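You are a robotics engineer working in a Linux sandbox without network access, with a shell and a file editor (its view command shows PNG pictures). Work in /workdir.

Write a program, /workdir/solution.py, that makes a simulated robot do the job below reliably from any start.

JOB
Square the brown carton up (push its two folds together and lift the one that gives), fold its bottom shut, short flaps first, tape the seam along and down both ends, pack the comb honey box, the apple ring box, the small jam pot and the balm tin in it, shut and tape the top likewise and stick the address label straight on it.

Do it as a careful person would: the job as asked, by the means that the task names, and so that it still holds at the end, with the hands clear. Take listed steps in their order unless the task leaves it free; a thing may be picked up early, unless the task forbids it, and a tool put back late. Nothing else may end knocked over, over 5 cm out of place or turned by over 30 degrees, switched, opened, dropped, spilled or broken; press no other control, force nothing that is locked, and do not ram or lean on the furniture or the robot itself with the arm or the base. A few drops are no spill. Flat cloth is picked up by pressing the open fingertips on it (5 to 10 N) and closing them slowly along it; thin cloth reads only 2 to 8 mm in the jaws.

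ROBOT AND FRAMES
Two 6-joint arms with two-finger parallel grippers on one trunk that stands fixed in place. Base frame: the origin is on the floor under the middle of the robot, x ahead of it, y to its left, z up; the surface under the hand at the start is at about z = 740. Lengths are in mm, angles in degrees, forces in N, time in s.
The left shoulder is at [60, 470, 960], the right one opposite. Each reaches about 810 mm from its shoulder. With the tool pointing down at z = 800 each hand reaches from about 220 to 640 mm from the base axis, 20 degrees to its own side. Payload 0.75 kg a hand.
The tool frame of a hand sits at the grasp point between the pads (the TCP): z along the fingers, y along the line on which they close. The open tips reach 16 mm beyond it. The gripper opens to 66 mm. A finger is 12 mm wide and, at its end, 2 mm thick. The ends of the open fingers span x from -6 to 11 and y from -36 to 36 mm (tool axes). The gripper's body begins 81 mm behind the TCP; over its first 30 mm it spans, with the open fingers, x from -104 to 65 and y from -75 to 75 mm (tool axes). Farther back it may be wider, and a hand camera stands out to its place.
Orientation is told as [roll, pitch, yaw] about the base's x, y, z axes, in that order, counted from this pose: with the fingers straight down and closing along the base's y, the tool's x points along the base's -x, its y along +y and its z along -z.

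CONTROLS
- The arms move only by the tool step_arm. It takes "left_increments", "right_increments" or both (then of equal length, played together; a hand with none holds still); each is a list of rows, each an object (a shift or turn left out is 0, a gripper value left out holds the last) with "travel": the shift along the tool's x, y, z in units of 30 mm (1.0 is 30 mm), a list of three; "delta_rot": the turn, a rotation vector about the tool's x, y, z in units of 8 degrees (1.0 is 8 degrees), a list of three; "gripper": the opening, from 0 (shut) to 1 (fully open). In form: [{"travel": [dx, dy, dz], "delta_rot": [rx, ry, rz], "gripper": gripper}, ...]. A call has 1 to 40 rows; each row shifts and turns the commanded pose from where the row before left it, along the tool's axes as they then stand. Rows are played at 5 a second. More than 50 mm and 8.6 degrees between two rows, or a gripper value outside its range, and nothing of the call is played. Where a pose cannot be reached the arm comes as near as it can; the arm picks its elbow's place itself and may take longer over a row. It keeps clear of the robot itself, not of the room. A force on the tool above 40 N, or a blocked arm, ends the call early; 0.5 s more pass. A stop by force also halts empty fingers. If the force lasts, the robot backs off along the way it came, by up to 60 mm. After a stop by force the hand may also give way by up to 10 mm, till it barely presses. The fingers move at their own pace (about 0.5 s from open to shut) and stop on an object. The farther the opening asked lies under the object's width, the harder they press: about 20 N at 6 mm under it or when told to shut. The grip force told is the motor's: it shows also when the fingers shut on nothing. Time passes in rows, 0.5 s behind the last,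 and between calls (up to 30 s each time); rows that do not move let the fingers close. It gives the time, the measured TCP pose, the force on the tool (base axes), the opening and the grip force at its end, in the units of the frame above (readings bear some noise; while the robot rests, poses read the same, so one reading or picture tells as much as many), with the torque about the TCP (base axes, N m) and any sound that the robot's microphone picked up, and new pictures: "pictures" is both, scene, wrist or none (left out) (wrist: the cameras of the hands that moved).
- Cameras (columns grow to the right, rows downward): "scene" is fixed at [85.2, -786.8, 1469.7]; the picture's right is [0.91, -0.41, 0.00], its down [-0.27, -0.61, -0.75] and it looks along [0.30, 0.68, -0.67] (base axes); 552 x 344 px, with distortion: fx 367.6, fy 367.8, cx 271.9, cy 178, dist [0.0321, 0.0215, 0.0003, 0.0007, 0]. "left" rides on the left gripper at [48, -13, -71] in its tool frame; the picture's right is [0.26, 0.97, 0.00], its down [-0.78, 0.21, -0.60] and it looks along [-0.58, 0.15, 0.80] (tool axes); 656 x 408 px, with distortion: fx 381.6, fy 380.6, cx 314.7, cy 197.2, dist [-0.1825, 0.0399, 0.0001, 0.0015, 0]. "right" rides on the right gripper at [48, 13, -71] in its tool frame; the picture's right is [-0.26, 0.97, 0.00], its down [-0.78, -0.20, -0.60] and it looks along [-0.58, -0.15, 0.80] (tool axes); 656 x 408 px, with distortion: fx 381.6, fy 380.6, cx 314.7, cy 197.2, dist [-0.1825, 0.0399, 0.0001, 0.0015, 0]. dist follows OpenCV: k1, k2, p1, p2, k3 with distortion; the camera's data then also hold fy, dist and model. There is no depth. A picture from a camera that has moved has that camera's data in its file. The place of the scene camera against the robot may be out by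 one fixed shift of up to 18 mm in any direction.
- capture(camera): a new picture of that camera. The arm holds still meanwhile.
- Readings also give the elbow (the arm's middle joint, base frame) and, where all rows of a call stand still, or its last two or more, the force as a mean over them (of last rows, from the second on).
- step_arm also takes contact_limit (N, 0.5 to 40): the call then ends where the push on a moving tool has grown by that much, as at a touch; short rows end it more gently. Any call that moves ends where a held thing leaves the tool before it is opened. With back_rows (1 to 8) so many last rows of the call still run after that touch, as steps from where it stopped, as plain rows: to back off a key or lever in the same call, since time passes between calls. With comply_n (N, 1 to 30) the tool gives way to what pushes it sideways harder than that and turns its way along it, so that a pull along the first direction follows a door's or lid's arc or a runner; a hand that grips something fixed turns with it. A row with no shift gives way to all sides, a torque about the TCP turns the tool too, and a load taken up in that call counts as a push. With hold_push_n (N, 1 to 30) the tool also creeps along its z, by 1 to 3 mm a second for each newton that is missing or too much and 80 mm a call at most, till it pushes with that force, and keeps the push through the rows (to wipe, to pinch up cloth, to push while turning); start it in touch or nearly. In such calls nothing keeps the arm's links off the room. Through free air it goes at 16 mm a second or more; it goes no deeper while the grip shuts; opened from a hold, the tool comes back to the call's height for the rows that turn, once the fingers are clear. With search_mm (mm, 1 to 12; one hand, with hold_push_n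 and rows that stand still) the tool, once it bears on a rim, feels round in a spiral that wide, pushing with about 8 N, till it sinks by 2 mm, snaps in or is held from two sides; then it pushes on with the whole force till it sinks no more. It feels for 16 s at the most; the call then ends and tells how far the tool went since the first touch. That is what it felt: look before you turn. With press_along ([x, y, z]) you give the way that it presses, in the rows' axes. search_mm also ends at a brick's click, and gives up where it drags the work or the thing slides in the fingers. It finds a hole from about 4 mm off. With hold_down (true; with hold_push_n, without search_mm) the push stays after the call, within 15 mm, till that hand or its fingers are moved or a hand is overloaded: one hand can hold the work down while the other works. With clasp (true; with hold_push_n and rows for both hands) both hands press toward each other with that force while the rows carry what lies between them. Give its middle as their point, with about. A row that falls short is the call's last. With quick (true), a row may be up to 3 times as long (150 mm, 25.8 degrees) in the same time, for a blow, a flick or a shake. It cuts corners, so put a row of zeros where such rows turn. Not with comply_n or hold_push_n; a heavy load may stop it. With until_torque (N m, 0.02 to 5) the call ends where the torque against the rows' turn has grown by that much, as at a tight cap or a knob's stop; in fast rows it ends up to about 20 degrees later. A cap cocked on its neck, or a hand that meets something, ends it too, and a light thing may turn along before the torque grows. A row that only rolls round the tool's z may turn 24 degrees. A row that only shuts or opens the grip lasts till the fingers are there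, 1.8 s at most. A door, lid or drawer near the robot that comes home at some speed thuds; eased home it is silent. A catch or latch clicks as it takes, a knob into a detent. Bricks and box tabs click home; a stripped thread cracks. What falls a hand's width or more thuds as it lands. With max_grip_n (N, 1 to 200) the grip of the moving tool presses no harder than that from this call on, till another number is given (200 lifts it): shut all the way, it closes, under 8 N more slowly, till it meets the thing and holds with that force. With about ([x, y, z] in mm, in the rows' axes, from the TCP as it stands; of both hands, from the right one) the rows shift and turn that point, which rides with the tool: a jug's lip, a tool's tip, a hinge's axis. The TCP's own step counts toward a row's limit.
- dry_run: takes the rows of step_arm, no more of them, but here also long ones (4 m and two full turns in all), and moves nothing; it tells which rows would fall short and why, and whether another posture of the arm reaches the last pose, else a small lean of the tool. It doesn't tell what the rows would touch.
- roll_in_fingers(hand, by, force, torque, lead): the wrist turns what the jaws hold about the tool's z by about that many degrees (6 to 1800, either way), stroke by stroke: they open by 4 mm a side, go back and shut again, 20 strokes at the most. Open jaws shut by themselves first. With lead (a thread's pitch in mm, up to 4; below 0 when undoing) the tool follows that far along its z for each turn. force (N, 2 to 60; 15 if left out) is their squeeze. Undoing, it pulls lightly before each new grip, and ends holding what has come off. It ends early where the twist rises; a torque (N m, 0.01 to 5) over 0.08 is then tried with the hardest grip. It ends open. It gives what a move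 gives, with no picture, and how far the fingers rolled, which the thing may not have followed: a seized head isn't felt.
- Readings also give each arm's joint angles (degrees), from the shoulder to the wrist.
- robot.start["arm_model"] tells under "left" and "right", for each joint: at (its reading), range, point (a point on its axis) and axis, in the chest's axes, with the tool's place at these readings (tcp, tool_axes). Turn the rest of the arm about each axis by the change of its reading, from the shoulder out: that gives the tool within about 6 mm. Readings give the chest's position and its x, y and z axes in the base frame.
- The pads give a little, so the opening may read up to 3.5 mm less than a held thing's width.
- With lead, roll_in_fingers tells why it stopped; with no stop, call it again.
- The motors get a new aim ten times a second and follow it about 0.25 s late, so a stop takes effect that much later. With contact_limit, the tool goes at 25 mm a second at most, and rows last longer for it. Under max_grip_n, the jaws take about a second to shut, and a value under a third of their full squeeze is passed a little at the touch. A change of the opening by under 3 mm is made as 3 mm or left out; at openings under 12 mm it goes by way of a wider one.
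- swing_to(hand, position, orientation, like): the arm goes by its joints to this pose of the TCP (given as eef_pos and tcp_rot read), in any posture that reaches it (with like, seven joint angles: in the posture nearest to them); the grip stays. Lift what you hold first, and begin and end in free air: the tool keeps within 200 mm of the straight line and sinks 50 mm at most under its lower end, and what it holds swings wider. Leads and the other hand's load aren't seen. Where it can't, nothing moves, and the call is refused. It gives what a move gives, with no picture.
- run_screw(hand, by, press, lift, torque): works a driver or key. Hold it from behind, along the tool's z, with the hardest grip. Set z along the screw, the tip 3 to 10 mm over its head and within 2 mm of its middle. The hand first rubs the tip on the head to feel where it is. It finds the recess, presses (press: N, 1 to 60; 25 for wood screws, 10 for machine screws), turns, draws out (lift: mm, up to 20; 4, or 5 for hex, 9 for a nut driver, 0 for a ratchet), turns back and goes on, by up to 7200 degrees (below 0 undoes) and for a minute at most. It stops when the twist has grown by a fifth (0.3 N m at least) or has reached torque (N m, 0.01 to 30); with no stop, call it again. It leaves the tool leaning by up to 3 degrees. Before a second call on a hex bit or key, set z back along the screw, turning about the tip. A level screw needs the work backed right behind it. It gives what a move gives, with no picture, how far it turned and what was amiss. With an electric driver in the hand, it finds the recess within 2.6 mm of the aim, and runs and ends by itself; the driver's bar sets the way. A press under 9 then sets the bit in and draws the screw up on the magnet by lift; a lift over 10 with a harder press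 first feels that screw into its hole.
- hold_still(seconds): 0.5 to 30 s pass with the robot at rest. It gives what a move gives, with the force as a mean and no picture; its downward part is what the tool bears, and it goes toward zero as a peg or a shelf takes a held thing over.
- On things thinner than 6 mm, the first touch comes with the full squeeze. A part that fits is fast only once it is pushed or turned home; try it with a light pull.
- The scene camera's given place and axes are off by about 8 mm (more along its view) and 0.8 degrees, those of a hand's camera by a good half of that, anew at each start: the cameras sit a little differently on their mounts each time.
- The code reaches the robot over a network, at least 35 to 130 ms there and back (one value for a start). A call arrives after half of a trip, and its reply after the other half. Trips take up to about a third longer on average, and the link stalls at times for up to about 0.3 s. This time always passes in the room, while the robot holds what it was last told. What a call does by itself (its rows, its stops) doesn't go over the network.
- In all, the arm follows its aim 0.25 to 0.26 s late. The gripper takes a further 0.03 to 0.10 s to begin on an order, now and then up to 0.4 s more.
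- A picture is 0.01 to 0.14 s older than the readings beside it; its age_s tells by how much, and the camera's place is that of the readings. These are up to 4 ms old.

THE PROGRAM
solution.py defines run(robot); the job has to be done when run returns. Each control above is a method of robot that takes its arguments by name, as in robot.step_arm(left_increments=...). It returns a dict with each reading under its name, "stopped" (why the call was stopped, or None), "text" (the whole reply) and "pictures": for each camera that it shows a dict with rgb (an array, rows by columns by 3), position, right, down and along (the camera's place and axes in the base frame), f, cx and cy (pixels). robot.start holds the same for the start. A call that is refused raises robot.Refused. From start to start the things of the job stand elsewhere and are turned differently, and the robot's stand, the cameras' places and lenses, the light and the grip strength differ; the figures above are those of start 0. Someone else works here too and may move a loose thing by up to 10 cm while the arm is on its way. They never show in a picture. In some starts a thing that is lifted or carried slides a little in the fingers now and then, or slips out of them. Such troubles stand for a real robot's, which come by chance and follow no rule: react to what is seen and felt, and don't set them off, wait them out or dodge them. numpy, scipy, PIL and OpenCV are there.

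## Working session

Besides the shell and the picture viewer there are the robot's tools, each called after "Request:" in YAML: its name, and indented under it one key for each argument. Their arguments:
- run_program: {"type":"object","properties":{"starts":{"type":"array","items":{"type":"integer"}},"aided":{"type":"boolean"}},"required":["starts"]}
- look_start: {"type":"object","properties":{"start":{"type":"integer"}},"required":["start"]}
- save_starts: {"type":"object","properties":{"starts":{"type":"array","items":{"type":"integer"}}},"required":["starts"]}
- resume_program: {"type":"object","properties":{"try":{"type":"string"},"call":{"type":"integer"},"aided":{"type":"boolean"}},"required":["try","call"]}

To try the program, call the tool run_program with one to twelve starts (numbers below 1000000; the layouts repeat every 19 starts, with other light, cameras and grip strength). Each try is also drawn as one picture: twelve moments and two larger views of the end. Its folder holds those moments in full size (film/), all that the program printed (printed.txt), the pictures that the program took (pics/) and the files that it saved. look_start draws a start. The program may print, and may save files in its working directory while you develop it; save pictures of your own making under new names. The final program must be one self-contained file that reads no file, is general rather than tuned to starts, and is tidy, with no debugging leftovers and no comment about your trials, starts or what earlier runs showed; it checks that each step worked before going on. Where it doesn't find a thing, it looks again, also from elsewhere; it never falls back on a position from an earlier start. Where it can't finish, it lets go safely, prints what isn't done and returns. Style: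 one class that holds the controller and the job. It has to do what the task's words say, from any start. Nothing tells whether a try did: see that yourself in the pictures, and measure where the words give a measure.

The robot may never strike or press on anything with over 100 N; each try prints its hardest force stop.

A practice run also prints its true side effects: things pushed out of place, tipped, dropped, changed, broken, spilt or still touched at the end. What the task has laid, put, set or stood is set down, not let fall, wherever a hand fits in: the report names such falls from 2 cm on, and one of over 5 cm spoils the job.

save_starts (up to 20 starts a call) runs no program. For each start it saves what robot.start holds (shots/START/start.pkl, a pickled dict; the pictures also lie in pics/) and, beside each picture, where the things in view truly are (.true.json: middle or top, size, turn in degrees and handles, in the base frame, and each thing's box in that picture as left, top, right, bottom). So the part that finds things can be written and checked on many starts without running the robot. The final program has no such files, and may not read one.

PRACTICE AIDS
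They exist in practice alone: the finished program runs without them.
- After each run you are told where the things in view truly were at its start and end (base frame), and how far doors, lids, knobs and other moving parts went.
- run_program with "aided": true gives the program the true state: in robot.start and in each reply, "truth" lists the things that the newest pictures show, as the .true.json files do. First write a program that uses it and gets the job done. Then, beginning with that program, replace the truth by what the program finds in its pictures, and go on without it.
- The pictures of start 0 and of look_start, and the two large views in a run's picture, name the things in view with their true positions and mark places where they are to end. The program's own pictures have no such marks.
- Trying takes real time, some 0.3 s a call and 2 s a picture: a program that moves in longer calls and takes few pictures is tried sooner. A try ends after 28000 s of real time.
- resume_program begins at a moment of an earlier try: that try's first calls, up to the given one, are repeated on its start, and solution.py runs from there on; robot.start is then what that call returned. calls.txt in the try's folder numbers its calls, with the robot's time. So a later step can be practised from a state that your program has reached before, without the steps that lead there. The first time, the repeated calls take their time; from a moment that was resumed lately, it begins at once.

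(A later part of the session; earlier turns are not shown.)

```bash
cd /workdir; cat src/b_motion.py src/e_room.py
```

```text
    # ---------------------------------------------------------------- moving the arms

    def read_pose(self, hand):
        axes = Rotation.from_euler('xyz', self.reading[hand + '_tcp_rot'], degrees=True).as_matrix() @ TOOL_DOWN
        return vec(*self.reading[hand + '_eef_pos']), axes

    def read_joints(self, hand):
        rounded = vec(*self.reading[hand + '_joint angles'])[[0, 1, 3, 4, 5, 6]]
        fine = inverse(hand, *self.read_pose(hand), rounded)
        return rounded if fine is None or np.abs(fine - rounded).max() > .2 else (fine + rounded) / 2

    def pose(self, hand):
        """Where the tool truly is."""
        return forward(hand, self.read_joints(hand) + self.offset[hand])

    def goal_pose(self, hand):
        return forward(hand, self.goal[hand] + self.offset[hand])

    def force(self, hand):
        return vec(*self.reading[hand + '_ft_force'])

    def opening(self, hand):
        return self.reading[hand + '_grip_width']

    def restart_aim(self, hand):
        """The robot's commanded pose is the measured one, as it is after a stop."""
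        self.aim[hand] = self.read_pose(hand)
        self.goal[hand] = self.read_joints(hand)
        self.drift[hand] = np.zeros(6)
        self.trim[hand] = np.zeros(6)

    def anchor(self, hand):
        """Tell the arm to stay where it is."""
        self.restart_aim(hand)
        self.command(hand, *forward(hand, self.goal[hand] + self.lead(hand, self.goal[hand], 0)))

    def command(self, hand, position, axes):
        """Give an arm its commanded pose as an absolute one, so that it is known again after a stop."""
        angles = Rotation.from_matrix(axes @ TOOL_DOWN).as_euler('xyz', degrees=True)
        try:
            self.reading.update(self.robot.swing_to(hand=hand, position=position.tolist(), orientation=angles.tolist(),
                                                    like=self.reading[hand + '_joint angles']))
            self.aim[hand] = position, axes
        except self.robot.Refused:
            self.restart_aim(hand)

    def lead(self, hand, q, drift):
        """How far the command has to be ahead of the joints to make up for their sag and friction."""
        position, axes = forward(hand, q)
        reach = np.hypot(*(position - 130 * axes[:, 2] - shoulder(hand))[:2])
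        ahead = vec(.17, .2 + .0019 * reach, .42, .28, .26, .25) * drift - vec(0, .0026 * reach, .55, -.1, -.1, 0)
        if hand == 'right' and self.in_hand:
            weight = (30 * X - self.in_hand[0]) @ self.in_hand[1]
            heights = [(p + r @ weight)[2] for p, r in (forward(hand, q + nudge) for nudge in np.eye(6))]
            ahead += vec(0, .06, .05, .27, .2, .2) * (heights - (position + axes @ weight)[2])
        return ahead

    def play(self, tracks, pictures='none', **options):
        """Play rows of (joint goal, opening) for one or both hands, leading sag and friction. True if not stopped."""
        if self.rehearsal:
            return self.rehearse_rows(tracks)
        aims = {hand: [] for hand in tracks}
        for hand, track in tracks.items():
            goal, drift, trim = self.goal[hand], self.drift[hand], self.trim[hand]
            for q, opening in track:
                drift = np.clip(drift + (q - goal) / .25, -1, 1)
                trim = trim * np.exp(-np.abs(q - goal).max() / 25)
                goal = q
                aims[hand].append((*forward(hand, q + trim + self.lead(hand, q, drift)), opening, (goal, drift, trim)))
        rows = []
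        last = {hand: self.aim[hand] for hand in tracks}
        for step in zip(*aims.values()):
            step = dict(zip(aims, step))
            shift = {hand: step[hand][0] - last[hand][0] for hand in step}
            swing = {hand: turn_vector(last[hand][1].T @ step[hand][1]) for hand in step}
            parts = int(max(max(np.linalg.norm(shift[hand]) / 49, np.linalg.norm(swing[hand]) / 8.5) for hand in step)) + 1
            for _ in range(parts):
                rows.append({})
                for hand, (_, _, opening, state) in step.items():
                    position, axes = last[hand]
                    row = {'travel': (axes.T @ shift[hand] / parts / 30).tolist(), 'delta_rot': (swing[hand] / parts / 8).tolist()}
                    if opening is not None:
                        row['gripper'] = float(opening / OPEN)
                    last[hand] = position + shift[hand] / parts, axes @ turn(swing[hand], 1 / parts)
                    rows[-1][hand] = row, last[hand], state
        while rows:
            increments = {hand + '_increments': [row[hand][0] for row in rows[:40]] for hand in tracks}
            reply = self.robot.step_arm(pictures='none' if rows[40:] else pictures, **increments, **options)
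            self.reading.update(reply)
            self.sounds += re.findall('rip|snap', reply.get('heard') or '')
            slipped = re.search(r'row (\d+).*held thing', self.reading['stopped'] or '')
            if not slipped and (self.reading['stopped'] or 'out of reach' in self.reading['text']):
                for hand in HANDS if self.reading['stopped'] else tracks:
                    self.anchor(hand)
                return False
            played = max(1, min(int(slipped[1]) if slipped else 40, len(rows)))
            for hand in tracks:
                _, self.aim[hand], (self.goal[hand], self.drift[hand], self.trim[hand]) = rows[played - 1][hand]
            for hand in HANDS if slipped else ():
                self.command(hand, *self.aim[hand])
            rows = rows[played:]
        return True

    def eased(self, hand, track, rest):
        """A track that slows down before its end and then rests."""
        before, (last, opening) = track[-2][0] if len(track) > 1 else self.goal[hand], track[-1]
        return track[:-1] + [(before + share * (last - before), opening) for share in (.6, .88)] + track[-1:] * (1 + rest)

    def move(self, left=None, right=None, speed=150., spin=36., rest=0, **options):
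        """Move in straight lines through waypoints (position, axes[, opening]); both hands keep in step."""
        ways = {hand: way if isinstance(way, list) else [way] for hand, way in zip(HANDS, (left, right)) if way is not None}
        tracks = {hand: [] for hand in ways}
        here = {hand: self.goal_pose(hand) for hand in ways}
        for index in range(max(map(len, ways.values()))):
            legs = {}
            for hand, way in ways.items():
                position, axes, opening = (*way[min(index, len(way) - 1)], None)[:3]
                position = here[hand][0] if position is None else position
                axes = here[hand][1] if axes is None else axes
                legs[hand] = position - here[hand][0], turn_vector(here[hand][1].T @ axes), opening
            count = int(5 * max(max(np.linalg.norm(shift) / speed, np.linalg.norm(swing) / spin)
                                for shift, swing, _ in legs.values()) - 1e-6) + 1
            for hand, (shift, swing, opening) in legs.items():
                position, axes = here[hand]
                for share in np.arange(1, count + 1) / count:
                    here[hand] = position + share * shift, axes @ turn(swing, share)
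                    before = (tracks[hand][-1][0] if tracks[hand] else self.goal[hand]) + self.offset[hand]
                    q = inverse(hand, *here[hand], before)
                    if joint_margin(q) < 0 or np.abs(q - before).max() > 70:
                        raise RuntimeError(f'the {hand} arm cannot reach {here[hand][0].round()}')
                    tracks[hand].append((q - self.offset[hand], opening))
        return self.play({hand: self.eased(hand, track, rest) for hand, track in tracks.items()}, **options)

    def move_both(self, pairs, **options):
        return self.move(*map(list, zip(*pairs)), **options)

    def shift(self, hand, by, opening=None, **options):
        return self.move(**{hand: (self.goal_pose(hand)[0] + by, None, opening)}, **options)

    def grip(self, hand, opening, **options):
        return self.play({hand: [(self.goal[hand], opening)] * 5}, **options)

    def move_joints(self, left=None, right=None, opening=None, rest=0, speed=220., **options):
        """Move by the joints through lists of true joint angles."""
        ways = {hand: np.atleast_2d(way) - self.offset[hand] for hand, way in zip(HANDS, (left, right)) if way is not None}
        tracks = {hand: [] for hand in ways}
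        here = {hand: self.goal[hand] for hand in ways}
        for index in range(max(map(len, ways.values()))):
            legs = {hand: way[min(index, len(way) - 1)] - here[hand] for hand, way in ways.items()}
            count = 1
            for hand, leg in legs.items():
                poses = [forward(hand, here[hand] + leg * share) for share in np.linspace(0, 1, 11)]
                for (p0, r0), (p1, r1) in zip(poses, poses[1:]):
                    count = max(count, int(50 * np.linalg.norm(p1 - p0) / speed) + 1,
                                int(50 * np.linalg.norm(turn_vector(r0.T @ r1)) / 40) + 1, int(np.abs(leg).max() / 14) + 1)
            for hand, leg in legs.items():
                tracks[hand] += [(here[hand] + leg * share, opening) for share in np.arange(1, count + 1) / count]
                here[hand] = here[hand] + leg
        return self.play({hand: self.eased(hand, track, rest) for hand, track in tracks.items()}, **options)

    def feel_down(self, *hands):
        """Lower the finger ends in small steps till they rest on something. Gives the height at which each hand feels it."""
        def height(hand):
            position, axes = self.goal_pose(hand) if self.rehearsal else self.pose(hand)
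            return (position + block((-2, 8), vec(-1, 1) * (self.opening(hand) / 2 + 2), [17]) @ axes.T)[:, 2].min()

        if self.rehearsal:
            return [height(hand) - 9 for hand in hands]
        lags, free, going = dict.fromkeys(hands, 0.), {}, hands
        for _ in range(12):
            before = {hand: height(hand) for hand in going}
            if going:
                self.move(**{hand: (self.goal_pose(hand)[0] - 2.5 * Z, None) for hand in going}, rest=1)
            lags = {hand: lags[hand] + 2.5 - (before[hand] - height(hand)) for hand in going}
            going = [hand for hand in going if (lags[hand] < 3 or before[hand] - height(hand) > 1.2)
                     and self.force(hand)[2] < free.setdefault(hand, self.force(hand)[2]) + 11]
        return [height(hand) for hand in hands]

    def settle(self, *hands, tolerance=1.5):
        """Trim the commands till the tools rest within tolerance of their goals."""
        for _ in range(3):
            off = [hand for hand in hands if np.linalg.norm(self.pose(hand)[0] - self.goal_pose(hand)[0]) > tolerance]
            if not off or self.rehearsal:
                return
            for hand in off:
                error = self.goal[hand] - self.read_joints(hand)
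                error[np.abs(error) < vec(.08, .08, .1, .3, .3, .6)] = 0
                sliding = self.drift[hand] * np.sign(error) > .9
                self.trim[hand] = self.trim[hand] + .8 * error * sliding
                self.drift[hand] = np.where(error == 0, self.drift[hand], np.sign(error))
            self.play({hand: [(self.goal[hand], None)] * 3 for hand in off})

    # ---------------------------------------------------------------- keeping clear of things

    def arm_balls(self, hand, q, opening):
        """Balls (x, y, z, radius) that cover an arm: its fingers (the first eight), the rest of it, and its load."""
        position, axes = forward(hand, q)
        balls = [(3, side * (opening / 2 + out), z, radius) for side in (-1, 1)
                 for out, z, radius in ((2, 11, 7), (5, -8, 12), (11, -32, 19), (12, -60, 22))]
        balls = np.array(balls + GRIPPER_BALLS + self.load[hand], float)
        balls[:, :3] = position + balls[:, :3] @ axes.T
        forearm = np.linspace(position - 200 * axes[:, 2], elbow(hand, q), 6)[1:]
        return np.vstack([balls[:16], np.column_stack([forearm, np.full(5, 40.)]), balls[16:]])

    @staticmethod
    def boxes(solids):
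        """Middles, axes and half sizes of boxes that are given by their corners."""
        solids = np.array(solids).reshape(-1, 8, 3)
        edges = (solids[:, [4, 2, 1]] - solids[:, :1]).transpose(0, 2, 1)
        sizes = np.linalg.norm(edges, axis=1)
        return solids.mean(axis=1), edges / sizes[:, None], sizes / 2

    @staticmethod
    def gap(balls, boxes):
        """The least distance between balls and boxes."""
        middles, axes, halves = boxes
        over = np.abs((balls[None, :, :3] - middles[:, None]) @ axes) - halves[:, None]
        return (np.linalg.norm(np.maximum(over, 0), axis=2) + np.minimum(over.max(axis=2), 0) - balls[:, 3]).min(initial=np.inf)

    def obstacles(self, *leave_out):
        return self.boxes([solid for name, solids in self.things.items() if name not in leave_out for solid in solids])

    def clearance(self, name):
        """How far a thing is from the others."""
        own, others = self.things[name], [solid for other, solids in self.things.items() if other != name for solid in solids]
        return min(self.gap(np.pad(np.vstack(a), ((0, 0), (0, 1))), self.boxes(b)) for a, b in ((own, others), (others, own)))

    def room(self, q, balls, obstacles, other=None):
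        """The least room, in mm or degrees, to the joints' ends, the robot's stand, the table, things and the other arm."""
        least = min(joint_margin(q) - 3, q[2] - 22, q[4] - 10, self.gap(balls, self.stand) - 38, self.gap(balls, obstacles),
                    (balls[8:21, 2] - balls[8:21, 3]).min() - TABLE - 5)
        if other is not None:
            apart = np.linalg.norm(balls[:, None, :3] - other[None, :, :3], axis=2) - balls[:, 3:] - other[:, 3]
            least = min(least, apart[:21, :21].min() - 20, apart.min() - 10)
        return least

    def leeway(self, left=None, right=None, touch=()):
        """The least room along poses (position, axes[, opening]). The fingers and their load may touch the named things."""
        ways = {hand: way if isinstance(way, list) else [way] for hand, way in zip(HANDS, (left, right)) if way is not None}
        others, touched = self.obstacles(*touch), self.obstacles(*(set(self.things) - set(touch)))
        least, before = np.inf, {}
        for index in range(max(map(len, ways.values()))):
            other = None
            for hand, way in ways.items():
                position, axes, opening = (*way[min(index, len(way) - 1)], None)[:3]
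                q = inverse(hand, position, axes)
                if q is None or np.abs(q - before.get(hand, q)).max() > 100:
                    return -1000. + index
                balls = self.arm_balls(hand, q, self.opening(hand) if opening is None else opening)
                least = min(least, self.room(q, balls, others, other), self.gap(balls[8:21], touched))
                before[hand], other = q, balls
        return least

    def rehearse_rows(self, tracks):
        """Follow rows in thought alone, and note the least room that each arm has on them."""
        obstacles, least = self.obstacles(*self.rehearsal.touch), dict.fromkeys(tracks, np.inf)
        for step in list(zip(*tracks.values()))[::-2][::-1]:
            for hand, (q, opening) in zip(tracks, step):
                self.goal[hand] = q
                self.reading[hand + '_grip_width'] = self.opening(hand) if opening is None else opening
            joints = {hand: self.goal[hand] + self.offset[hand] for hand in HANDS}
            balls = {hand: self.arm_balls(hand, joints[hand], self.opening(hand)) for hand in HANDS}
            for hand in tracks:
                least[hand] = min(least[hand], self.room(joints[hand], balls[hand], obstacles, balls[HANDS[hand == 'left']]))
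        self.rehearsal.rooms += least.values()
        return True

    def rehearse(self, action, style, touch):
        """Go through an action on a copy of the job that moves nothing. Gives how cramped it is and its least room."""
        twin = copy.copy(self)
        twin.goal, twin.things, twin.places, twin.load, twin.reading = map(dict, (self.goal, self.things, self.places, self.load, self.reading))
        twin.rehearsal = SimpleNamespace(touch=touch, rooms=[])
        try:
            getattr(twin, action.__name__)(*style)
        except RuntimeError:
            return 1e9 - len(twin.rehearsal.rooms), -np.inf
        return np.exp(-np.maximum(twin.rehearsal.rooms, -40) / 3).sum(), min(twin.rehearsal.rooms)

    def best_style(self, action, *choices, touch=('carton',)):
        """The values that leave an action the most room, one from each list of choices; earlier ones are preferred."""
        known = {}

        def cost(picks):
            if picks not in known:
                known[picks] = self.rehearse(action, [row[pick] for row, pick in zip(choices, picks)], touch)
            return known[picks][0] + .02 * sum(picks)

        picks = (0,) * len(choices)
        for index in list(range(len(choices))) * 3:
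            picks = min((picks[:index] + (pick,) + picks[index + 1:] for pick in range(len(choices[index]))), key=cost)
        return known[picks][1], [row[pick] for row, pick in zip(choices, picks)]

    def perform(self, action, *choices, **options):
        """Do an action in the style that leaves it the most room."""
        room, style = self.best_style(action, *choices, **options)
        if room < -8:
            raise RuntimeError('there is no room to ' + action.__name__.replace('_', ' '))
        return action(*style)

    def travel(self, hand, position, axes, opening=None, **options):
        """Take an arm through free air to a pose, by the shortest of many ways that keeps clear of everything."""
        start, goal = self.goal[hand] + self.offset[hand], inverse(hand, position, axes)
        if joint_margin(goal) < 0:
            raise RuntimeError(f'the {hand} arm cannot reach {position.round()}')
        if self.rehearsal:
            return self.play({hand: [(goal - self.offset[hand], opening)]})
        width = max(self.opening(hand), opening or 0)
        partner = HANDS[hand == 'left']
        other = self.arm_balls(partner, self.goal[partner] + self.offset[partner], self.opening(partner))
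        obstacles, legs = self.obstacles(), {}

        def room(q):
            balls = self.arm_balls(hand, q, width)
            return min(self.room(q, balls, obstacles, other), (balls[:, 2] - balls[:, 3]).min() - TABLE)

        def leg(a, b):
            key = a.tobytes(), b.tobytes()
            if key not in legs:
                steps = np.linspace(a, b, int(np.abs((b - a) * JOINT_WEIGHT).max() / 2.5) + 3)
                legs[key] = min(room(q) - min(12, ends + 1.5 * min(np.abs(q - start).max(), np.abs(q - goal).max())) for q in steps)
            return legs[key]

        def detours(q):
            place, turned = forward(hand, q)
            home = unit((shoulder(hand) - place) * (1, 1, 0))
            shifts = [Z * 50, Z * 120, Z * 190, -60 * turned[:, 2], Z * 90 - 70 * turned[:, 2], Z * 70 + home * 90, Z * 150 + home * 130]
            return [[]] + [[q] for q in (inverse(hand, place + shift, turned) for shift in shifts) if joint_margin(q) > 3]

        ends = min(room(start), room(goal)) - 2
        ways = [[start, *first, *middle, *last, goal] for first in detours(start) for last in detours(goal)
                for middle in ([], [vec(*REST[hand])], [np.r_[REST[hand][:3], (start + goal)[3:] / 2]])]
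        ways.sort(key=lambda way: np.abs(np.diff(way, axis=0) * JOINT_WEIGHT).sum() + 5 * len(way))
        for shortfall in (0, -6):
            for way in ways:
                if all(leg(a, b) >= shortfall for a, b in zip(way, way[1:])):
                    return self.move_joints(**{hand: way[1:]}, opening=opening, speed=130 if self.load[hand] else 220, **options)
        raise RuntimeError(f'the {hand} arm finds no free way to {position.round()}')

    def drag(self, name, spot, shift, spin=0, tilts=(0, 9, -9)):
        """Slide a thing over the table with the finger ends pressed on a spot of its top. False if no hand has room to."""
        def way(swing, tilt):
            return [tip(spot + share * shift + up * Z, turn(Z, swing + share * spin) @ frame(-Z, x=X) @ turn(Y, tilt), 30 if spin else 16)
                    for share, up in ((0, 70), (0, 25), (0, 9), (0, -3), (1, -3), (1, 70))]

        own = self.things.pop(name)
        room, hand, poses = max(((min(15, self.leeway(**{hand: way(swing, tilt)})) - abs(tilt) / 3, hand, way(swing, tilt))
                                 for hand in HANDS[::-1] for swing in range(0, 360, 20) for tilt in tilts), key=lambda option: option[0])
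        self.things[name] = own
        if room > 0:
            self.park(HANDS[hand == 'left'])
            self.travel(hand, *poses[0])
            self.move(**{hand: poses[1]}, rest=1)
            self.settle(hand)
            self.move(**{hand: poses[2]}, speed=30, rest=1)
            higher = (self.feel_down(hand)[0] - spot[2]) * Z
            self.move(**{hand: [(position + higher, axes) for position, axes, _ in poses[3:5]]}, speed=35, spin=10, rest=1)
            self.move(**{hand: poses[5]})
        return room > 0

    def park(self, *hands):
        for hand in hands:
            if np.abs(self.goal[hand] + self.offset[hand] - REST[hand]).max() > 3:
                self.travel(hand, *forward(hand, REST[hand]))
```

```bash
cd /workdir; cat src/e_survey.py src/m_job.py src/z_tail.py
```

```text
    # ---------------------------------------------------------------- finding things

    def survey(self):
        """Look at the table from many sides. Gives the shots."""
        shots = []
        for index, (left, right) in enumerate(zip(SURVEY['left'], SURVEY['right'])):
            scene = index in (1, 7)
            self.move_joints(left, right, opening=OPEN, rest=2, pictures='both' if scene else 'wrist')
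            shots += [self.shot(name) for name in HANDS + ('scene',) * scene]
        return shots

    def surface(self, shots, colour, xs, ys, z):
        """A level grid's share of a colour, blended from the shots that face it best; nan where none sees it."""
        spots = np.stack(np.meshgrid(xs, ys, [z], indexing='ij'), axis=-1)[:, :, 0]
        total, weights = np.zeros((2, len(xs), len(ys)), np.float32)
        for shot in shots:
            pixels, height = self.project(shot, spots), max(shot.eye[2] - z, 1)
            weight = self.sample(shot.seen, pixels) * (height ** 2 / ((spots - shot.eye) ** 2).sum(axis=2)) ** 3 * (300 / height) ** 2
            if weight.any():
                total += weight * COLOURS[colour](self.tones(shot, pixels))
                weights += weight
        return np.where(weights > 1e-3, total / np.maximum(weights, 1e-3), np.nan)

    def match(self, shots, zones, middle, reach, yaws, step):
        """Where a pattern fits best, seen from above: a score from 0 to 1, and x, y and yaw.

        Each zone of the pattern has a height, a colour, a box that it fills and a box that it leaves out.
        """
        half = int(max(np.hypot(*(np.abs(zone[2][:2]) + zone[2][2:4])) for zone in zones) / step) + 1
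        xs, ys = (centre + step * np.arange(-int(far / step) - half, int(far / step) + half + 1) for centre, far in zip(middle, reach))
        views = [np.nan_to_num(self.surface(shots, colour, xs, ys, TABLE + height), nan=.25) for height, colour, _, _ in zones]
        cells = np.stack(np.meshgrid(*[np.arange(-half, half + 1.) * step] * 2, indexing='ij'), axis=-1)
        best = -1., None
        for yaw in yaws:
            local, score = cells @ turn(Z, yaw)[:2, :2], 1.
            for view, (_, _, fills, spares) in zip(views, zones):
                mask = ramp(beyond(local, *fills), step / 2, -step / 2) * (ramp(beyond(local, *spares), -step / 2, step / 2) if spares else 1)
                score = score * np.maximum(cv2.matchTemplate(view, (mask / mask.sum()).astype(np.float32), cv2.TM_CCORR), .01)
            i, j = np.unravel_index(score.argmax(), score.shape)
            if score[i, j] > best[0]:
                best = float(score[i, j]), vec(xs[half + i], ys[half + j], yaw)
        return best[0] ** (1 / len(zones)), best[1]

    def sight(self, name, shots, near=None):
        """How surely a thing is seen, from 0 to 1, and its place (x, y, yaw): anywhere in its area or near a known place."""
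        zones, yaws, area = PATTERNS[name]
        _, place = self.match(shots, zones, *(area if near is None else (near[:2], (125, 125))), range(*yaws, 8), 3.)
        return self.match(shots, zones, place[:2], (9, 9), place[2] + np.arange(-7, 7.1), 1.)

    def find(self, name, shots, near=None):
        """The place of a thing; None if it isn't seen."""
        score, place = self.sight(name, shots, near)
        return place if score > .5 else None

    def find_table(self, shots):
        """The outline of the table's top."""
        share = self.surface(shots, 'table', np.arange(100, 1000, 5.), np.arange(-1000, 600, 5.), TABLE)
        patches = cv2.morphologyEx((np.nan_to_num(share) > .5).astype(np.uint8), cv2.MORPH_OPEN, np.ones((7, 7)))
        return cv2.convexHull((np.argwhere(patches) * 5 + (100, -1000)).astype(np.float32))

    def on_table(self, place):
        """How far a place is from the table's edge; below zero beyond it."""
        return cv2.pointPolygonTest(self.table, (float(place[0]), float(place[1])), True)

    @staticmethod
    def solids(name, place):
        """The boxes that a thing fills at a place."""
        if name in GOODS:
            length, width, height = GOODS[name]
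            parts = [block((-length / 2, length / 2), (-width / 2, width / 2), (0, height))]
        elif name == 'tape gun':
            parts = [block((-17, 93), (-48, 63), (0, 60)), block((93, 154), (-63, 5), (0, 58)), block((-154, -17), (-30, -4), (0, 49))]
        elif name == 'label feeder':
            parts = [block((-33, 86), (-61, 61), (0, 76))]
        else:
            parts = [vec(107, 0, 132) + block((-20, 0), (-215, 215), (-160, 165)) @ turn(Y, 33).T]
        return [vec(*place[:2], TABLE) + part @ turn(Z, place[2]).T for part in parts]

    def note(self, name, place):
        self.places[name] = vec(*place)
        self.things[name] = self.solids(name, place)

    def view(self, hand, target, heading, elevation, distance):
        """Take a hand's camera to where it sees a target from about this side and height. Gives its shots: one, or none."""
        here, partner, options = self.goal[hand] + self.offset[hand], HANDS[hand == 'left'], []
        other, obstacles = self.arm_balls(partner, self.goal[partner] + self.offset[partner], self.opening(partner)), self.obstacles()
        for swing, rise, far, roll in itertools.product((0, 25, -25, 50, -50), (0, 12, -12, 25), (1, .8, 1.2), range(0, 360, 30)):
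            looking = turn(Z, heading + swing) @ turn(Y, -elevation - rise) @ frame(-X, x=Y)
            axes = looking @ turn(Z, roll) @ turn(X, -8) @ self.mount[hand][1].T
            q = inverse(hand, target - looking[:, 2] * distance * far - axes @ self.mount[hand][0], axes)
            if joint_margin(q) > 10:
                options.append((abs(swing) + 1.5 * abs(rise) + 90 * abs(far - 1) + .2 * np.abs((q - here) * JOINT_WEIGHT).sum(), tuple(q)))
        roomy = (q for _, q in sorted(options) if self.room(vec(*q), self.arm_balls(hand, q, OPEN), obstacles, other) > 18)
        for q in itertools.islice(roomy, 4):
            try:
                self.travel(hand, *forward(hand, q), None if self.load[hand] else OPEN, rest=2, pictures='wrist')
                return [self.shot(hand)]
            except RuntimeError:
                continue
        return []

    def view_from_above(self, spot, heading=180):
        """A steep look at a spot on the table, with the free hand on its side."""
        hand = min(HANDS, key=lambda hand: np.linalg.norm(shoulder(hand)[:2] - spot[:2]) + 2000 * bool(self.load[hand]))
        return self.view(hand, vec(*spot[:2], TABLE + 40), heading, 68, 320)

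    def search(self, name, shots=(), look=None):
        """Find and note a thing: in the given shots, else in new ones of its last place, else all over the table. Gives the shots."""
        last, shots, look = self.places.get(name), list(shots), look or name
        place = self.find(look, shots, last) if shots else None
        for heading in () if last is None else (180, 90, -90):
            if place is None:
                shots = (shots if heading != 180 else []) + self.view_from_above(last, heading)
                place = self.find(look, shots, last)
        for spot in itertools.product((350, 560), (300, 50, -200, -450, -700)[::1 if name in GOODS else -1]):
            if place is None:
                shots = self.view_from_above(spot) + self.look('scene')
                place = self.find(look, shots)
        if place is None:
            raise RuntimeError(f'the {name} is nowhere to be seen')
        self.renote(name, place)
        return shots

    def renote(self, name, place):
        """Note a new sighting; a good that looks alike from several sides keeps the turn that is nearest to its last."""
        if name in GOODS and name in self.places:
            last = self.places[name][2]
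            place[2] = last + (wrap(place[2] - last, 180) if GOODS[name][0] > GOODS[name][1] else 0)
        self.note(name, place)

    def still_there(self, name, hand):
        """Look at a thing just before taking it. False if it isn't where the hand was going."""
        last, shots = self.places[name], self.look(hand, *['scene'] * (name == 'label feeder'))
        score, place = self.sight(name, shots, last)
        if score <= .6:
            score, place = self.match(shots, PATTERNS[name][0], last[:2], (30, 30), last[2:], 2.)
        near = score > .3 and np.linalg.norm(place[:2] - last[:2]) < (10 if score > .6 else 14)
        if near and score > .6:
            self.renote(name, place)
        return near and abs(wrap(self.places[name][2] - last[2])) < 8 or self.found_unmoved(name, hand, last)

    def found_unmoved(self, name, hand, last):
        """Take a better look at a thing that seems to have moved. True, with the hand back in place, if it hasn't."""
        (position, axes), opening = self.goal_pose(hand), self.opening(hand)
        self.shift(hand, 60 * Z)
        self.search(name)
        if np.linalg.norm(self.places[name][:2] - last[:2]) > 5 or abs(wrap(self.places[name][2] - last[2])) > 4:
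            return False
        self.park(HANDS[hand == 'left'])
        self.travel(hand, position + 60 * Z, axes, min(opening, OPEN))
        self.shift(hand, -60 * Z, speed=90, rest=1)
        return True

    # ---------------------------------------------------------------- keeping track of the carton

    @staticmethod
    def shape(middle, axes, square, flaps):
        return SimpleNamespace(middle=middle, axes=axes, square=square, flaps=np.array(flaps, float))

    def lying(self, x, y, yaw, square):
        """The open carton lying on its front wall, whose middle is at x and y."""
        middle = vec(x, y, TABLE + 3.5) + turn(Z, yaw) @ vec(cos(square), 0, sin(square)) * WIDTH / 2
        return self.shape(middle, turn(Z, yaw), square, np.zeros((2, 4)))

    def changed(self, **changes):
        return self.shape(**{**vars(self.carton), **changes})

    def with_flaps(self, front, right, back, left):
        return self.changed(flaps=[(front, right, back, left), self.carton.flaps[1]])

    def note_carton(self, carton):
        self.carton = carton
        self.things['carton'] = self.carton_solids(**vars(carton))

    def carton_yaw(self):
        return np.degrees(np.arctan2(self.carton.axes[1, 0], self.carton.axes[0, 0]))

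    def rough_shift(self, shots, carton):
        """The shift and turn of a carton that put the most of it on card and the least on the bare table."""
        middle, spots = carton.middle, np.array(self.carton_solids(**vars(carton)))
        spots = np.vstack([.9 * spots + .1 * spots.mean(axis=1, keepdims=True), (spots + spots[:, [2, 3, 6, 7, 0, 1, 4, 5]]) / 2]).reshape(-1, 3)
        shifts = np.array(list(itertools.product(range(-120, 121, 12), range(-120, 121, 12), [0])))
        votes = [cv2.GaussianBlur(((card - 1.5 * table) * shot.seen).astype(np.float32), (0, 0), 3)
                 for shot in shots for card, table, _ in [self.card_on_table(shot)]]
        best = -np.inf, None
        for spin in range(-30, 31, 6):
            points = middle + (spots - middle) @ turn(Z, spin).T + shifts[:, None]
            score = sum(self.sample(vote, self.project(shot, points)).mean(axis=1) for shot, vote in zip(shots, votes))
            score = score - np.linalg.norm(shifts, axis=1) / 900 - abs(spin) / 300
            best = max(best, (score.max(), (*shifts[score.argmax(), :2], spin)), key=lambda option: option[0])
        return vec(*best[1])

    def fit_carton(self, shots, guess):
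        """Fit a guess of the carton to the shots: how many spots of its outline agree, how many are in view, and the carton."""
        def shape(numbers):
            height = TABLE + 3.5 + WIDTH / 2 * sin(numbers[3]) if guess.axes[2, 2] > .5 else guess.middle[2]
            return self.shape(vec(*numbers[:2], height), turn(Z, numbers[2]) @ guess.axes, numbers[3], numbers[4:].reshape(2, 4))

        shut = guess.flaps > 85
        start = np.r_[guess.middle[:2], 0, guess.square, guess.flaps.ravel()]
        spread = np.r_[30, 30, 10, .5 if shut.any() or guess.square < 5 else 12, np.where(shut, .5, [[14], [5]]).ravel()]
        numbers, agree, in_view = max((self.fit(shots, lambda numbers: self.carton_solids(**vars(shape(numbers))), start + np.pad(shift, (0, 9)),
                                                spread, self.card_on_anything, (28, 18, 10, 5, 3))
                                       for shift in (np.zeros(3), self.rough_shift(shots, guess))), key=lambda result: result[1])
        return agree, in_view, shape(np.r_[numbers[:4], np.where(shut.ravel(), 90, np.minimum(numbers[4:], 84))])

    def recognise(self, shots, enough, or_else=()):
        """Note how the shots show the carton: about as expected, or else. False if too little of its outline fits."""
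        agree, in_view, carton = max((self.fit_carton(shots, guess) for guess in (self.carton, *or_else)), key=lambda fit: fit[0])
        if agree > enough * max(in_view, 100):
            self.note_carton(carton)
        return self.carton is carton

    def locate(self, *hands, or_else=()):
        """Look at the carton with all cameras, those of these hands taken to a good view, and note how it is. Gives the shots."""
        shots = []
        for elevation, enough in ((52, .5), (72, .36)):
            for hand in hands:
                shots += self.view(hand, self.carton.middle + 20 * Z, 105 if hand == 'left' else -105, elevation, 430)
            shots += self.look('scene', *(hand for hand in HANDS if hand not in hands))
            if self.recognise(shots, enough, or_else):
                return shots
        raise RuntimeError('the carton is not as it should be')

    def carton_moved(self):
        """Look at the carton just before touching it. True if it isn't where the hands were going."""
        old = self.carton
        agree, in_view, new = self.fit_carton(self.look('scene', *HANDS), old)
        if agree > .4 * in_view and np.abs(np.array(self.carton_solids(**vars(new))) - self.things['carton'])[::3].max() < 8:
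            return False
        self.locate(*HANDS)
        return True

    # ---------------------------------------------------------------- the job

    @staticmethod
    def insist(step, *arguments):
        """Repeat a step till it has worked."""
        if not any(step(*arguments) for _ in range(4)):
            raise RuntimeError(step.__name__.replace('_', ' ') + ' keeps failing')

    def find_things(self):
        """True once the cameras are placed and all things are found."""
        for hand in HANDS:
            self.anchor(hand)
        shots = self.survey()
        flat = self.calibrate(shots)
        if flat is not None:
            self.note_carton(self.lying(*flat, 2))
            self.table = self.find_table(shots)
            for name in ('leaflet', 'label feeder', 'tape gun', *reversed(GOODS)):
                self.search(name, shots)
        return flat is not None

    def square_carton(self):
        self.insist(self.find_things)
        self.insist(self.lay_gun_ready)
        self.insist(self.open_up)
        self.insist(self.set_upright)

    def shut_and_tape_bottom(self):
        self.close_end()

    def turn_carton_over(self):
        self.insist(self.lay_down)
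        self.locate(*HANDS)
        self.insist(self.set_upright)

    def shut_and_tape_top(self):
        self.close_end()

    def put_gun_back(self):
        self.insist(self.slide_gun, self.gun_home)

    def label_carton(self):
        self.insist(self.stick_label)

    def let_go(self):
        """Set down what the hands hold and take them away from everything."""
        for hand in HANDS:
            held = next((name for name in self.places if name not in self.things), None) if self.load[hand] else None
            try:
                if held in GOODS:
                    self.set_down(hand, held, self.places[held], self.style)
                elif held:
                    self.put_gun_down()
                self.grip(hand, OPEN, max_grip_n=200)
                self.park(hand)
            except (RuntimeError, self.robot.Refused) as trouble:
                print(f'The {hand} hand stays where it is: {trouble}')

    def run(self):
        steps = [self.square_carton, self.shut_and_tape_bottom, self.turn_carton_over, self.pack_goods,
                 self.shut_and_tape_top, self.put_gun_back, self.label_carton]
        try:
            while steps:
                steps[0]()
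                steps.pop(0)
        except (RuntimeError, self.robot.Refused) as trouble:
            print(f'Stopped: {trouble}. Not done:', ', '.join(step.__name__.replace('_', ' ') for step in steps))
        self.let_go()


def run(robot):
    CartonJob(robot).run()
```

```bash
cd /workdir; cat src/k_pack.py src/l_label.py
```

```text
    # ---------------------------------------------------------------- packing

    @staticmethod
    def good_grasp(name, place, style, up=0, opening=OPEN):
        """The pose that grips a good across its width. The style is the hand's turn, its tilt about the jaws and its shift along the good."""
        height, (swing, tilt, slide) = GOODS[name][2], style
        axes = turn(Z, place[2] + swing) @ frame(-Z, x=X)
        middle = vec(*place[:2], TABLE + max(9, height - 22) + 17 * cos(tilt) + 5 * abs(sin(tilt)) + up)
        return middle + slide * axes[:, 0], axes @ turn(Y, tilt), opening

    def grasp_room(self, hand, name, place, style):
        """How much room a hand has to take a good from a place or to set it there."""
        own = self.things.pop(name)
        room = self.leeway(**{hand: [self.good_grasp(name, place, style, up) for up in (80, 45, 20, 0)]})
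        self.things[name] = own
        return room

    @staticmethod
    def grasp_styles(name):
        boxy = GOODS[name][0] > GOODS[name][1]
        return [(swing, tilt, slide) for swing in range(0, 360, 180 if boxy else 15) for tilt in (0, 12, -12, 24, -24, 36, -36)
                for slide in ((-3, -18, 12, -32, 26) if boxy else (0,))]

    def stowing_grasp(self, name, place):
        """The right hand's roomiest upright grip on a good, the only kind that fits into the carton: room and style."""
        boxy = GOODS[name][0] > GOODS[name][1]
        return max((min(15, self.grasp_room('right', name, place, style)) - abs(wrap(place[2] + style[0] - 40)) / 200, style)
                   for style in ((swing, 0, -12 * boxy) for swing in range(0, 360, 180 if boxy else 30)))

    def good_gap(self, name, place):
        """How far a good at this place would be from the other things."""
        half = (GOODS[name][0] - GOODS[name][1]) / 2
        balls = [(*vec(*place[:2], TABLE + 15) + side * half * turn(Z, place[2])[:, 0], 34 if half else 28) for side in (-1, 1)]
        return self.gap(np.array(balls), self.obstacles(name))

    def free_places(self, name, xs, ys):
        """Places on the table for a good, each with its distance from the other things."""
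        places = [(x, y, yaw) for x in xs for y in ys for yaw in range(0, 180, 20 if GOODS[name][0] > GOODS[name][1] else 180)]
        return [(gap, place) for gap, place in ((self.good_gap(name, place), place) for place in places) if gap > 6 and self.on_table(place) > 30]

    def rated_grasps(self, name, place):
        """The grips on a good, best first: room, hand and style."""
        return sorted(((min(10, self.grasp_room(hand, name, place, style)) - abs(style[1]) / 30 - abs(style[2] + 3) / 8, hand, style)
                       for hand in HANDS for style in self.grasp_styles(name)), reverse=True)

    def plan_carry(self, name, places):
        """The roomiest way to carry a good to one of the rated places: room, hand, place and style."""
        best = -np.inf, None, None, None
        for pick_room, hand, style in self.rated_grasps(name, self.places[name])[:8]:
            for rating, (x, y, yaw) in sorted(places, reverse=True)[:20]:
                for spin in range(0, 360, 180 if GOODS[name][0] > GOODS[name][1] else 45):
                    if min(pick_room, rating) > best[0]:
                        room = min(pick_room, rating, self.grasp_room(hand, name, (x, y, yaw + spin), style))
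                        best = max(best, (room, hand, (x, y, yaw + spin), style), key=lambda plan: plan[0])
        return best

    def plan_relay(self, name):
        """How to bring a good to where the right hand can grip it upright."""
        return self.plan_carry(name, [(min(gap, self.stowing_grasp(name, place)[0]), place)
                                      for gap, place in self.free_places(name, range(295, 420, 20), range(-45, 70, 15))])

    def plan_aside(self, name):
        """How to put a good out of the way."""
        return self.plan_carry(name, [(gap / 4, place) for gap, place in self.free_places(name, range(310, 500, 30), range(150, 400, 30))])

    def pick(self, hand, name, style):
        """True if the hand has the good."""
        self.travel(hand, *self.good_grasp(name, self.places[name], style, 80))
        if not self.still_there(name, hand):
            return False
        self.move(**{hand: self.good_grasp(name, self.places[name], style, 35)}, rest=1)
        self.settle(hand, tolerance=1)
        if not self.still_there(name, hand):
            return False
        self.move(**{hand: self.good_grasp(name, self.places[name], style)}, speed=50)
        self.grip(hand, 0, max_grip_n=9)
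        if not self.has(hand, name):
            self.grip(hand, OPEN, max_grip_n=200)
            self.shift(hand, 80 * Z, speed=90)
            return False
        (position, axes), self.style = self.goal_pose(hand), style
        middle, along = self.things.pop(name)[0].mean(axis=0), turn(Z, self.places[name][2])[:, 0] * (GOODS[name][0] - GOODS[name][1]) / 2
        self.load[hand] = [(*(middle + side * along - position) @ axes, 32) for side in (-1, 1)]
        self.shift(hand, 80 * Z, speed=90)
        return self.keeps(hand, name)

    def has(self, hand, name):
        return abs(self.opening(hand) + 1.5 - GOODS[name][1]) < 5

    def keeps(self, hand, name):
        """False if a thing has slipped out of the hand. It is then looked for where it may have fallen."""
        if self.opening(hand) > 15:
            return True
        self.load[hand], self.in_hand = [], None
        self.grip(hand, OPEN, max_grip_n=200)
        if name in GOODS:
            self.search(name)
        else:
            self.insist(self.recover_gun)
        return False

    def set_down(self, hand, name, place, style):
        self.travel(hand, *self.good_grasp(name, place, style, 80, 0))
        if not self.keeps(hand, name):
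            return
        self.move(**{hand: self.good_grasp(name, place, style, 20, 0)})
        self.move(**{hand: self.good_grasp(name, place, style, -2, 0)}, speed=35, rest=1)
        self.grip(hand, OPEN, max_grip_n=200)
        self.load[hand] = []
        self.note(name, place)
        self.shift(hand, 80 * Z, speed=90)

    def carry(self, name, plan):
        room, hand, place, style = plan
        if room < -2:
            raise RuntimeError(f'there is no room to move the {name}')
        self.park(HANDS[hand == 'left'])
        if self.pick(hand, name, style):
            self.set_down(hand, name, place, style)

    def drag_good(self, name):
        """Slide a good that no hand can grip to a roomier place, with the finger ends pressed on its top."""
        start = self.places[name]
        least = min(3, self.good_gap(name, start) - 1)
        ends = [start + turn(Z, heading) @ X * far for heading in range(0, 360, 30) for far in (35, 60, 90)]
        ends = [end for end in ends if end[0] > min(start[0], 290) and all(self.good_gap(name, place) > least for place in np.linspace(start, end, 6))]
        end = max(ends, key=lambda end: self.rated_grasps(name, end)[0][0] - np.linalg.norm(end - start) / 40, default=start)
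        if ends and self.drag(name, vec(*start[:2], TABLE + GOODS[name][2]), end - start, tilts=(0, 12, -12, 24, -24, 36, -36)):
            self.note(name, end)

    def relay(self, name):
        """Bring a good within the right hand's reach, after putting aside the goods that are in the way."""
        plan = self.plan_relay(name)
        if plan[0] < 1:
            self.drag_good(name)
            plan = self.plan_relay(name)
        for other in [other for other in GOODS if other in self.places and other != name]:
            if plan[0] < 3:
                solids = self.things.pop(other)
                better = self.plan_relay(name)
                self.things[other] = solids
                if better[0] > plan[0] + 1:
                    self.carry(other, self.plan_aside(other))
                    plan = self.plan_relay(name)
        self.carry(name, plan)

    def stow(self, name, end, lean):
        """Lower the held good at one end of the carton, leaning so that it comes to lie by a long wall. False if it is lost on the way."""
        _, width, height = GOODS[name]
        axes, side = turn(X, lean) @ frame(-Z, x=end * X), np.sign(lean)
        floor = -96 + width / 2 * sin(abs(lean)) + (max(9, height - 22) + 17) * cos(lean)

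        def at(aside, up, opening=None):
            return self.deck(vec(42 * end, 83 * sin(lean) + side * aside, up), axes, opening)

        self.travel('right', *at(8, 150))
        if not self.keeps('right', name):
            return False
        self.move(right=at(8, 75), rest=1)
        self.settle('right')
        self.move(right=[at(8, 28), at(-5, 14), at(-5, -20), at(3, floor + 12)], speed=50)
        self.move(right=at(5, floor - 1), speed=25, rest=1)
        self.grip('right', min(OPEN, width + 12), max_grip_n=200)
        self.load['right'] = []
        self.move(right=[at(-6, floor + 25), at(-3, 14), at(5, 28), at(5, 130)], speed=60)
        del self.places[name]
        return True

    def pack_good(self, name, end, lean):
        """True once the good is in the carton."""
        if self.stowing_grasp(name, self.places[name])[0] < 3:
            self.relay(name)
        self.park('left')
        room, style = self.stowing_grasp(name, self.places[name])
        return room > -2 and self.pick('right', name, style) and self.stow(name, end, lean)

    def pack_goods(self):
        for name, end, lean in zip(GOODS, (-1, 1, -1, 1), (25, 25, -15, -15)):
            self.insist(self.pack_good, name, end, lean)
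        self.locate(*HANDS)

    # ---------------------------------------------------------------- labelling

    def take_label(self, pitch, skew):
        """Pinch the end of the label that overhangs its feeder, and draw it off. False if the feeder has been moved."""
        x, y, heading = self.places['label feeder']

        def at(back, up, opening):
            return tip(vec(x, y, LABEL_TOP + up) - turn(Z, heading) @ X * (LABEL[0] / 2 - 12 + back), pointing(heading + skew, pitch, -90), opening)

        self.travel('left', *at(40, 10, 24))
        if not self.rehearsal and not self.still_there('label feeder', 'left'):
            return False
        self.move(at(25, 0, 24), rest=1)
        self.settle('left')
        self.move(at(0, -1, 24), speed=30, rest=1)
        self.grip('left', 0)
        self.move([at(12, 2, 0), at(40, 15, 0), at(60, 130, 0)], speed=50)
        self.label_grip = turn(Y, 27 - pitch) @ pointing(skew, pitch, -90)
        self.load['left'] = [(3, 0, 45, 25), (3, 0, 85, 30)]
        return True

    def lay_label(self, heading, pitch, flip):
        """Lay the label along the far flap, its free end first; pin it with the right hand, let go and rub it down."""
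        def left(slope, back=0, up=0, opening=0):
            reach = LABEL[0] - 12
            return self.deck(*tip(vec(LABEL[0] / 2 - reach * cos(slope) - back, 44, 5 + reach * sin(slope) + up), self.label_grip, opening))

        def right(along, up, opening=44):
            return self.deck(*tip(vec(along, 44, 3 + up), pointing(180 + heading, pitch, flip), opening, (3 + 5 * cos(flip), 0, 17)))

        def dabs(alongs, opening):
            return [right(along, up, opening) for along in alongs for up in (12, -6, -6, 12)]

        self.travel('left', *left(36, 0, 45))
        self.load['left'] = []
        self.move(left(36, 0, 12), rest=1)
        self.settle('left', tolerance=1)
        self.move([left(slope) for slope in (36, 27, 18, 9, 2)], speed=30)
        self.travel('right', *right(42, 50))
        self.move(right=dabs((42, 4), 44)[:-1], speed=40)
        self.move([left(2, 0, 4, 10), left(2, 25, 5, 10), left(2, 70, 60, 10)], speed=30)
        self.move(right=[right(4, 12)] + dabs((-28, -47), 58) + dabs((-40, 0, 40), 16) + dabs((48, 26, -4), 58) + [right(0, 70)], speed=45)

    def label_on_carton(self, shots):
        """How surely the label is seen on the carton, and by how many degrees it is askew."""
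        height = self.deck(2 * Z, Z)[0][2] - TABLE
        zones = [(height, 'white', (0, 0, 57, 38), None), (height, 'tinted', (0, 0, 63, 44), (0, 0, 57, 38))]
        score, place = self.match(shots, zones, self.deck(44 * Y, Z)[0][:2], (50, 40), self.carton_yaw() + np.arange(-24, 25.), 2.)
        return score, place[2] - self.carton_yaw()

    def stick_label(self):
        """True once the label is on the carton."""
        self.park('right')
        self.search('label feeder')
        if self.perform(self.take_label, (16, 20, 25, 30), (0, -8, 8, -16, 16, -24), touch=('label feeder',)):
            self.perform(self.lay_label, (0, 20, -20, 40, -40), (70, 55, 80), (0, 180))
            self.park('left')
            score, askew = self.label_on_carton(self.locate(*HANDS))
            if score > .5 and abs(askew) > 6:
                print(f'The label is {abs(askew):.0f} degrees askew.')
            return score > .5
        return False
```

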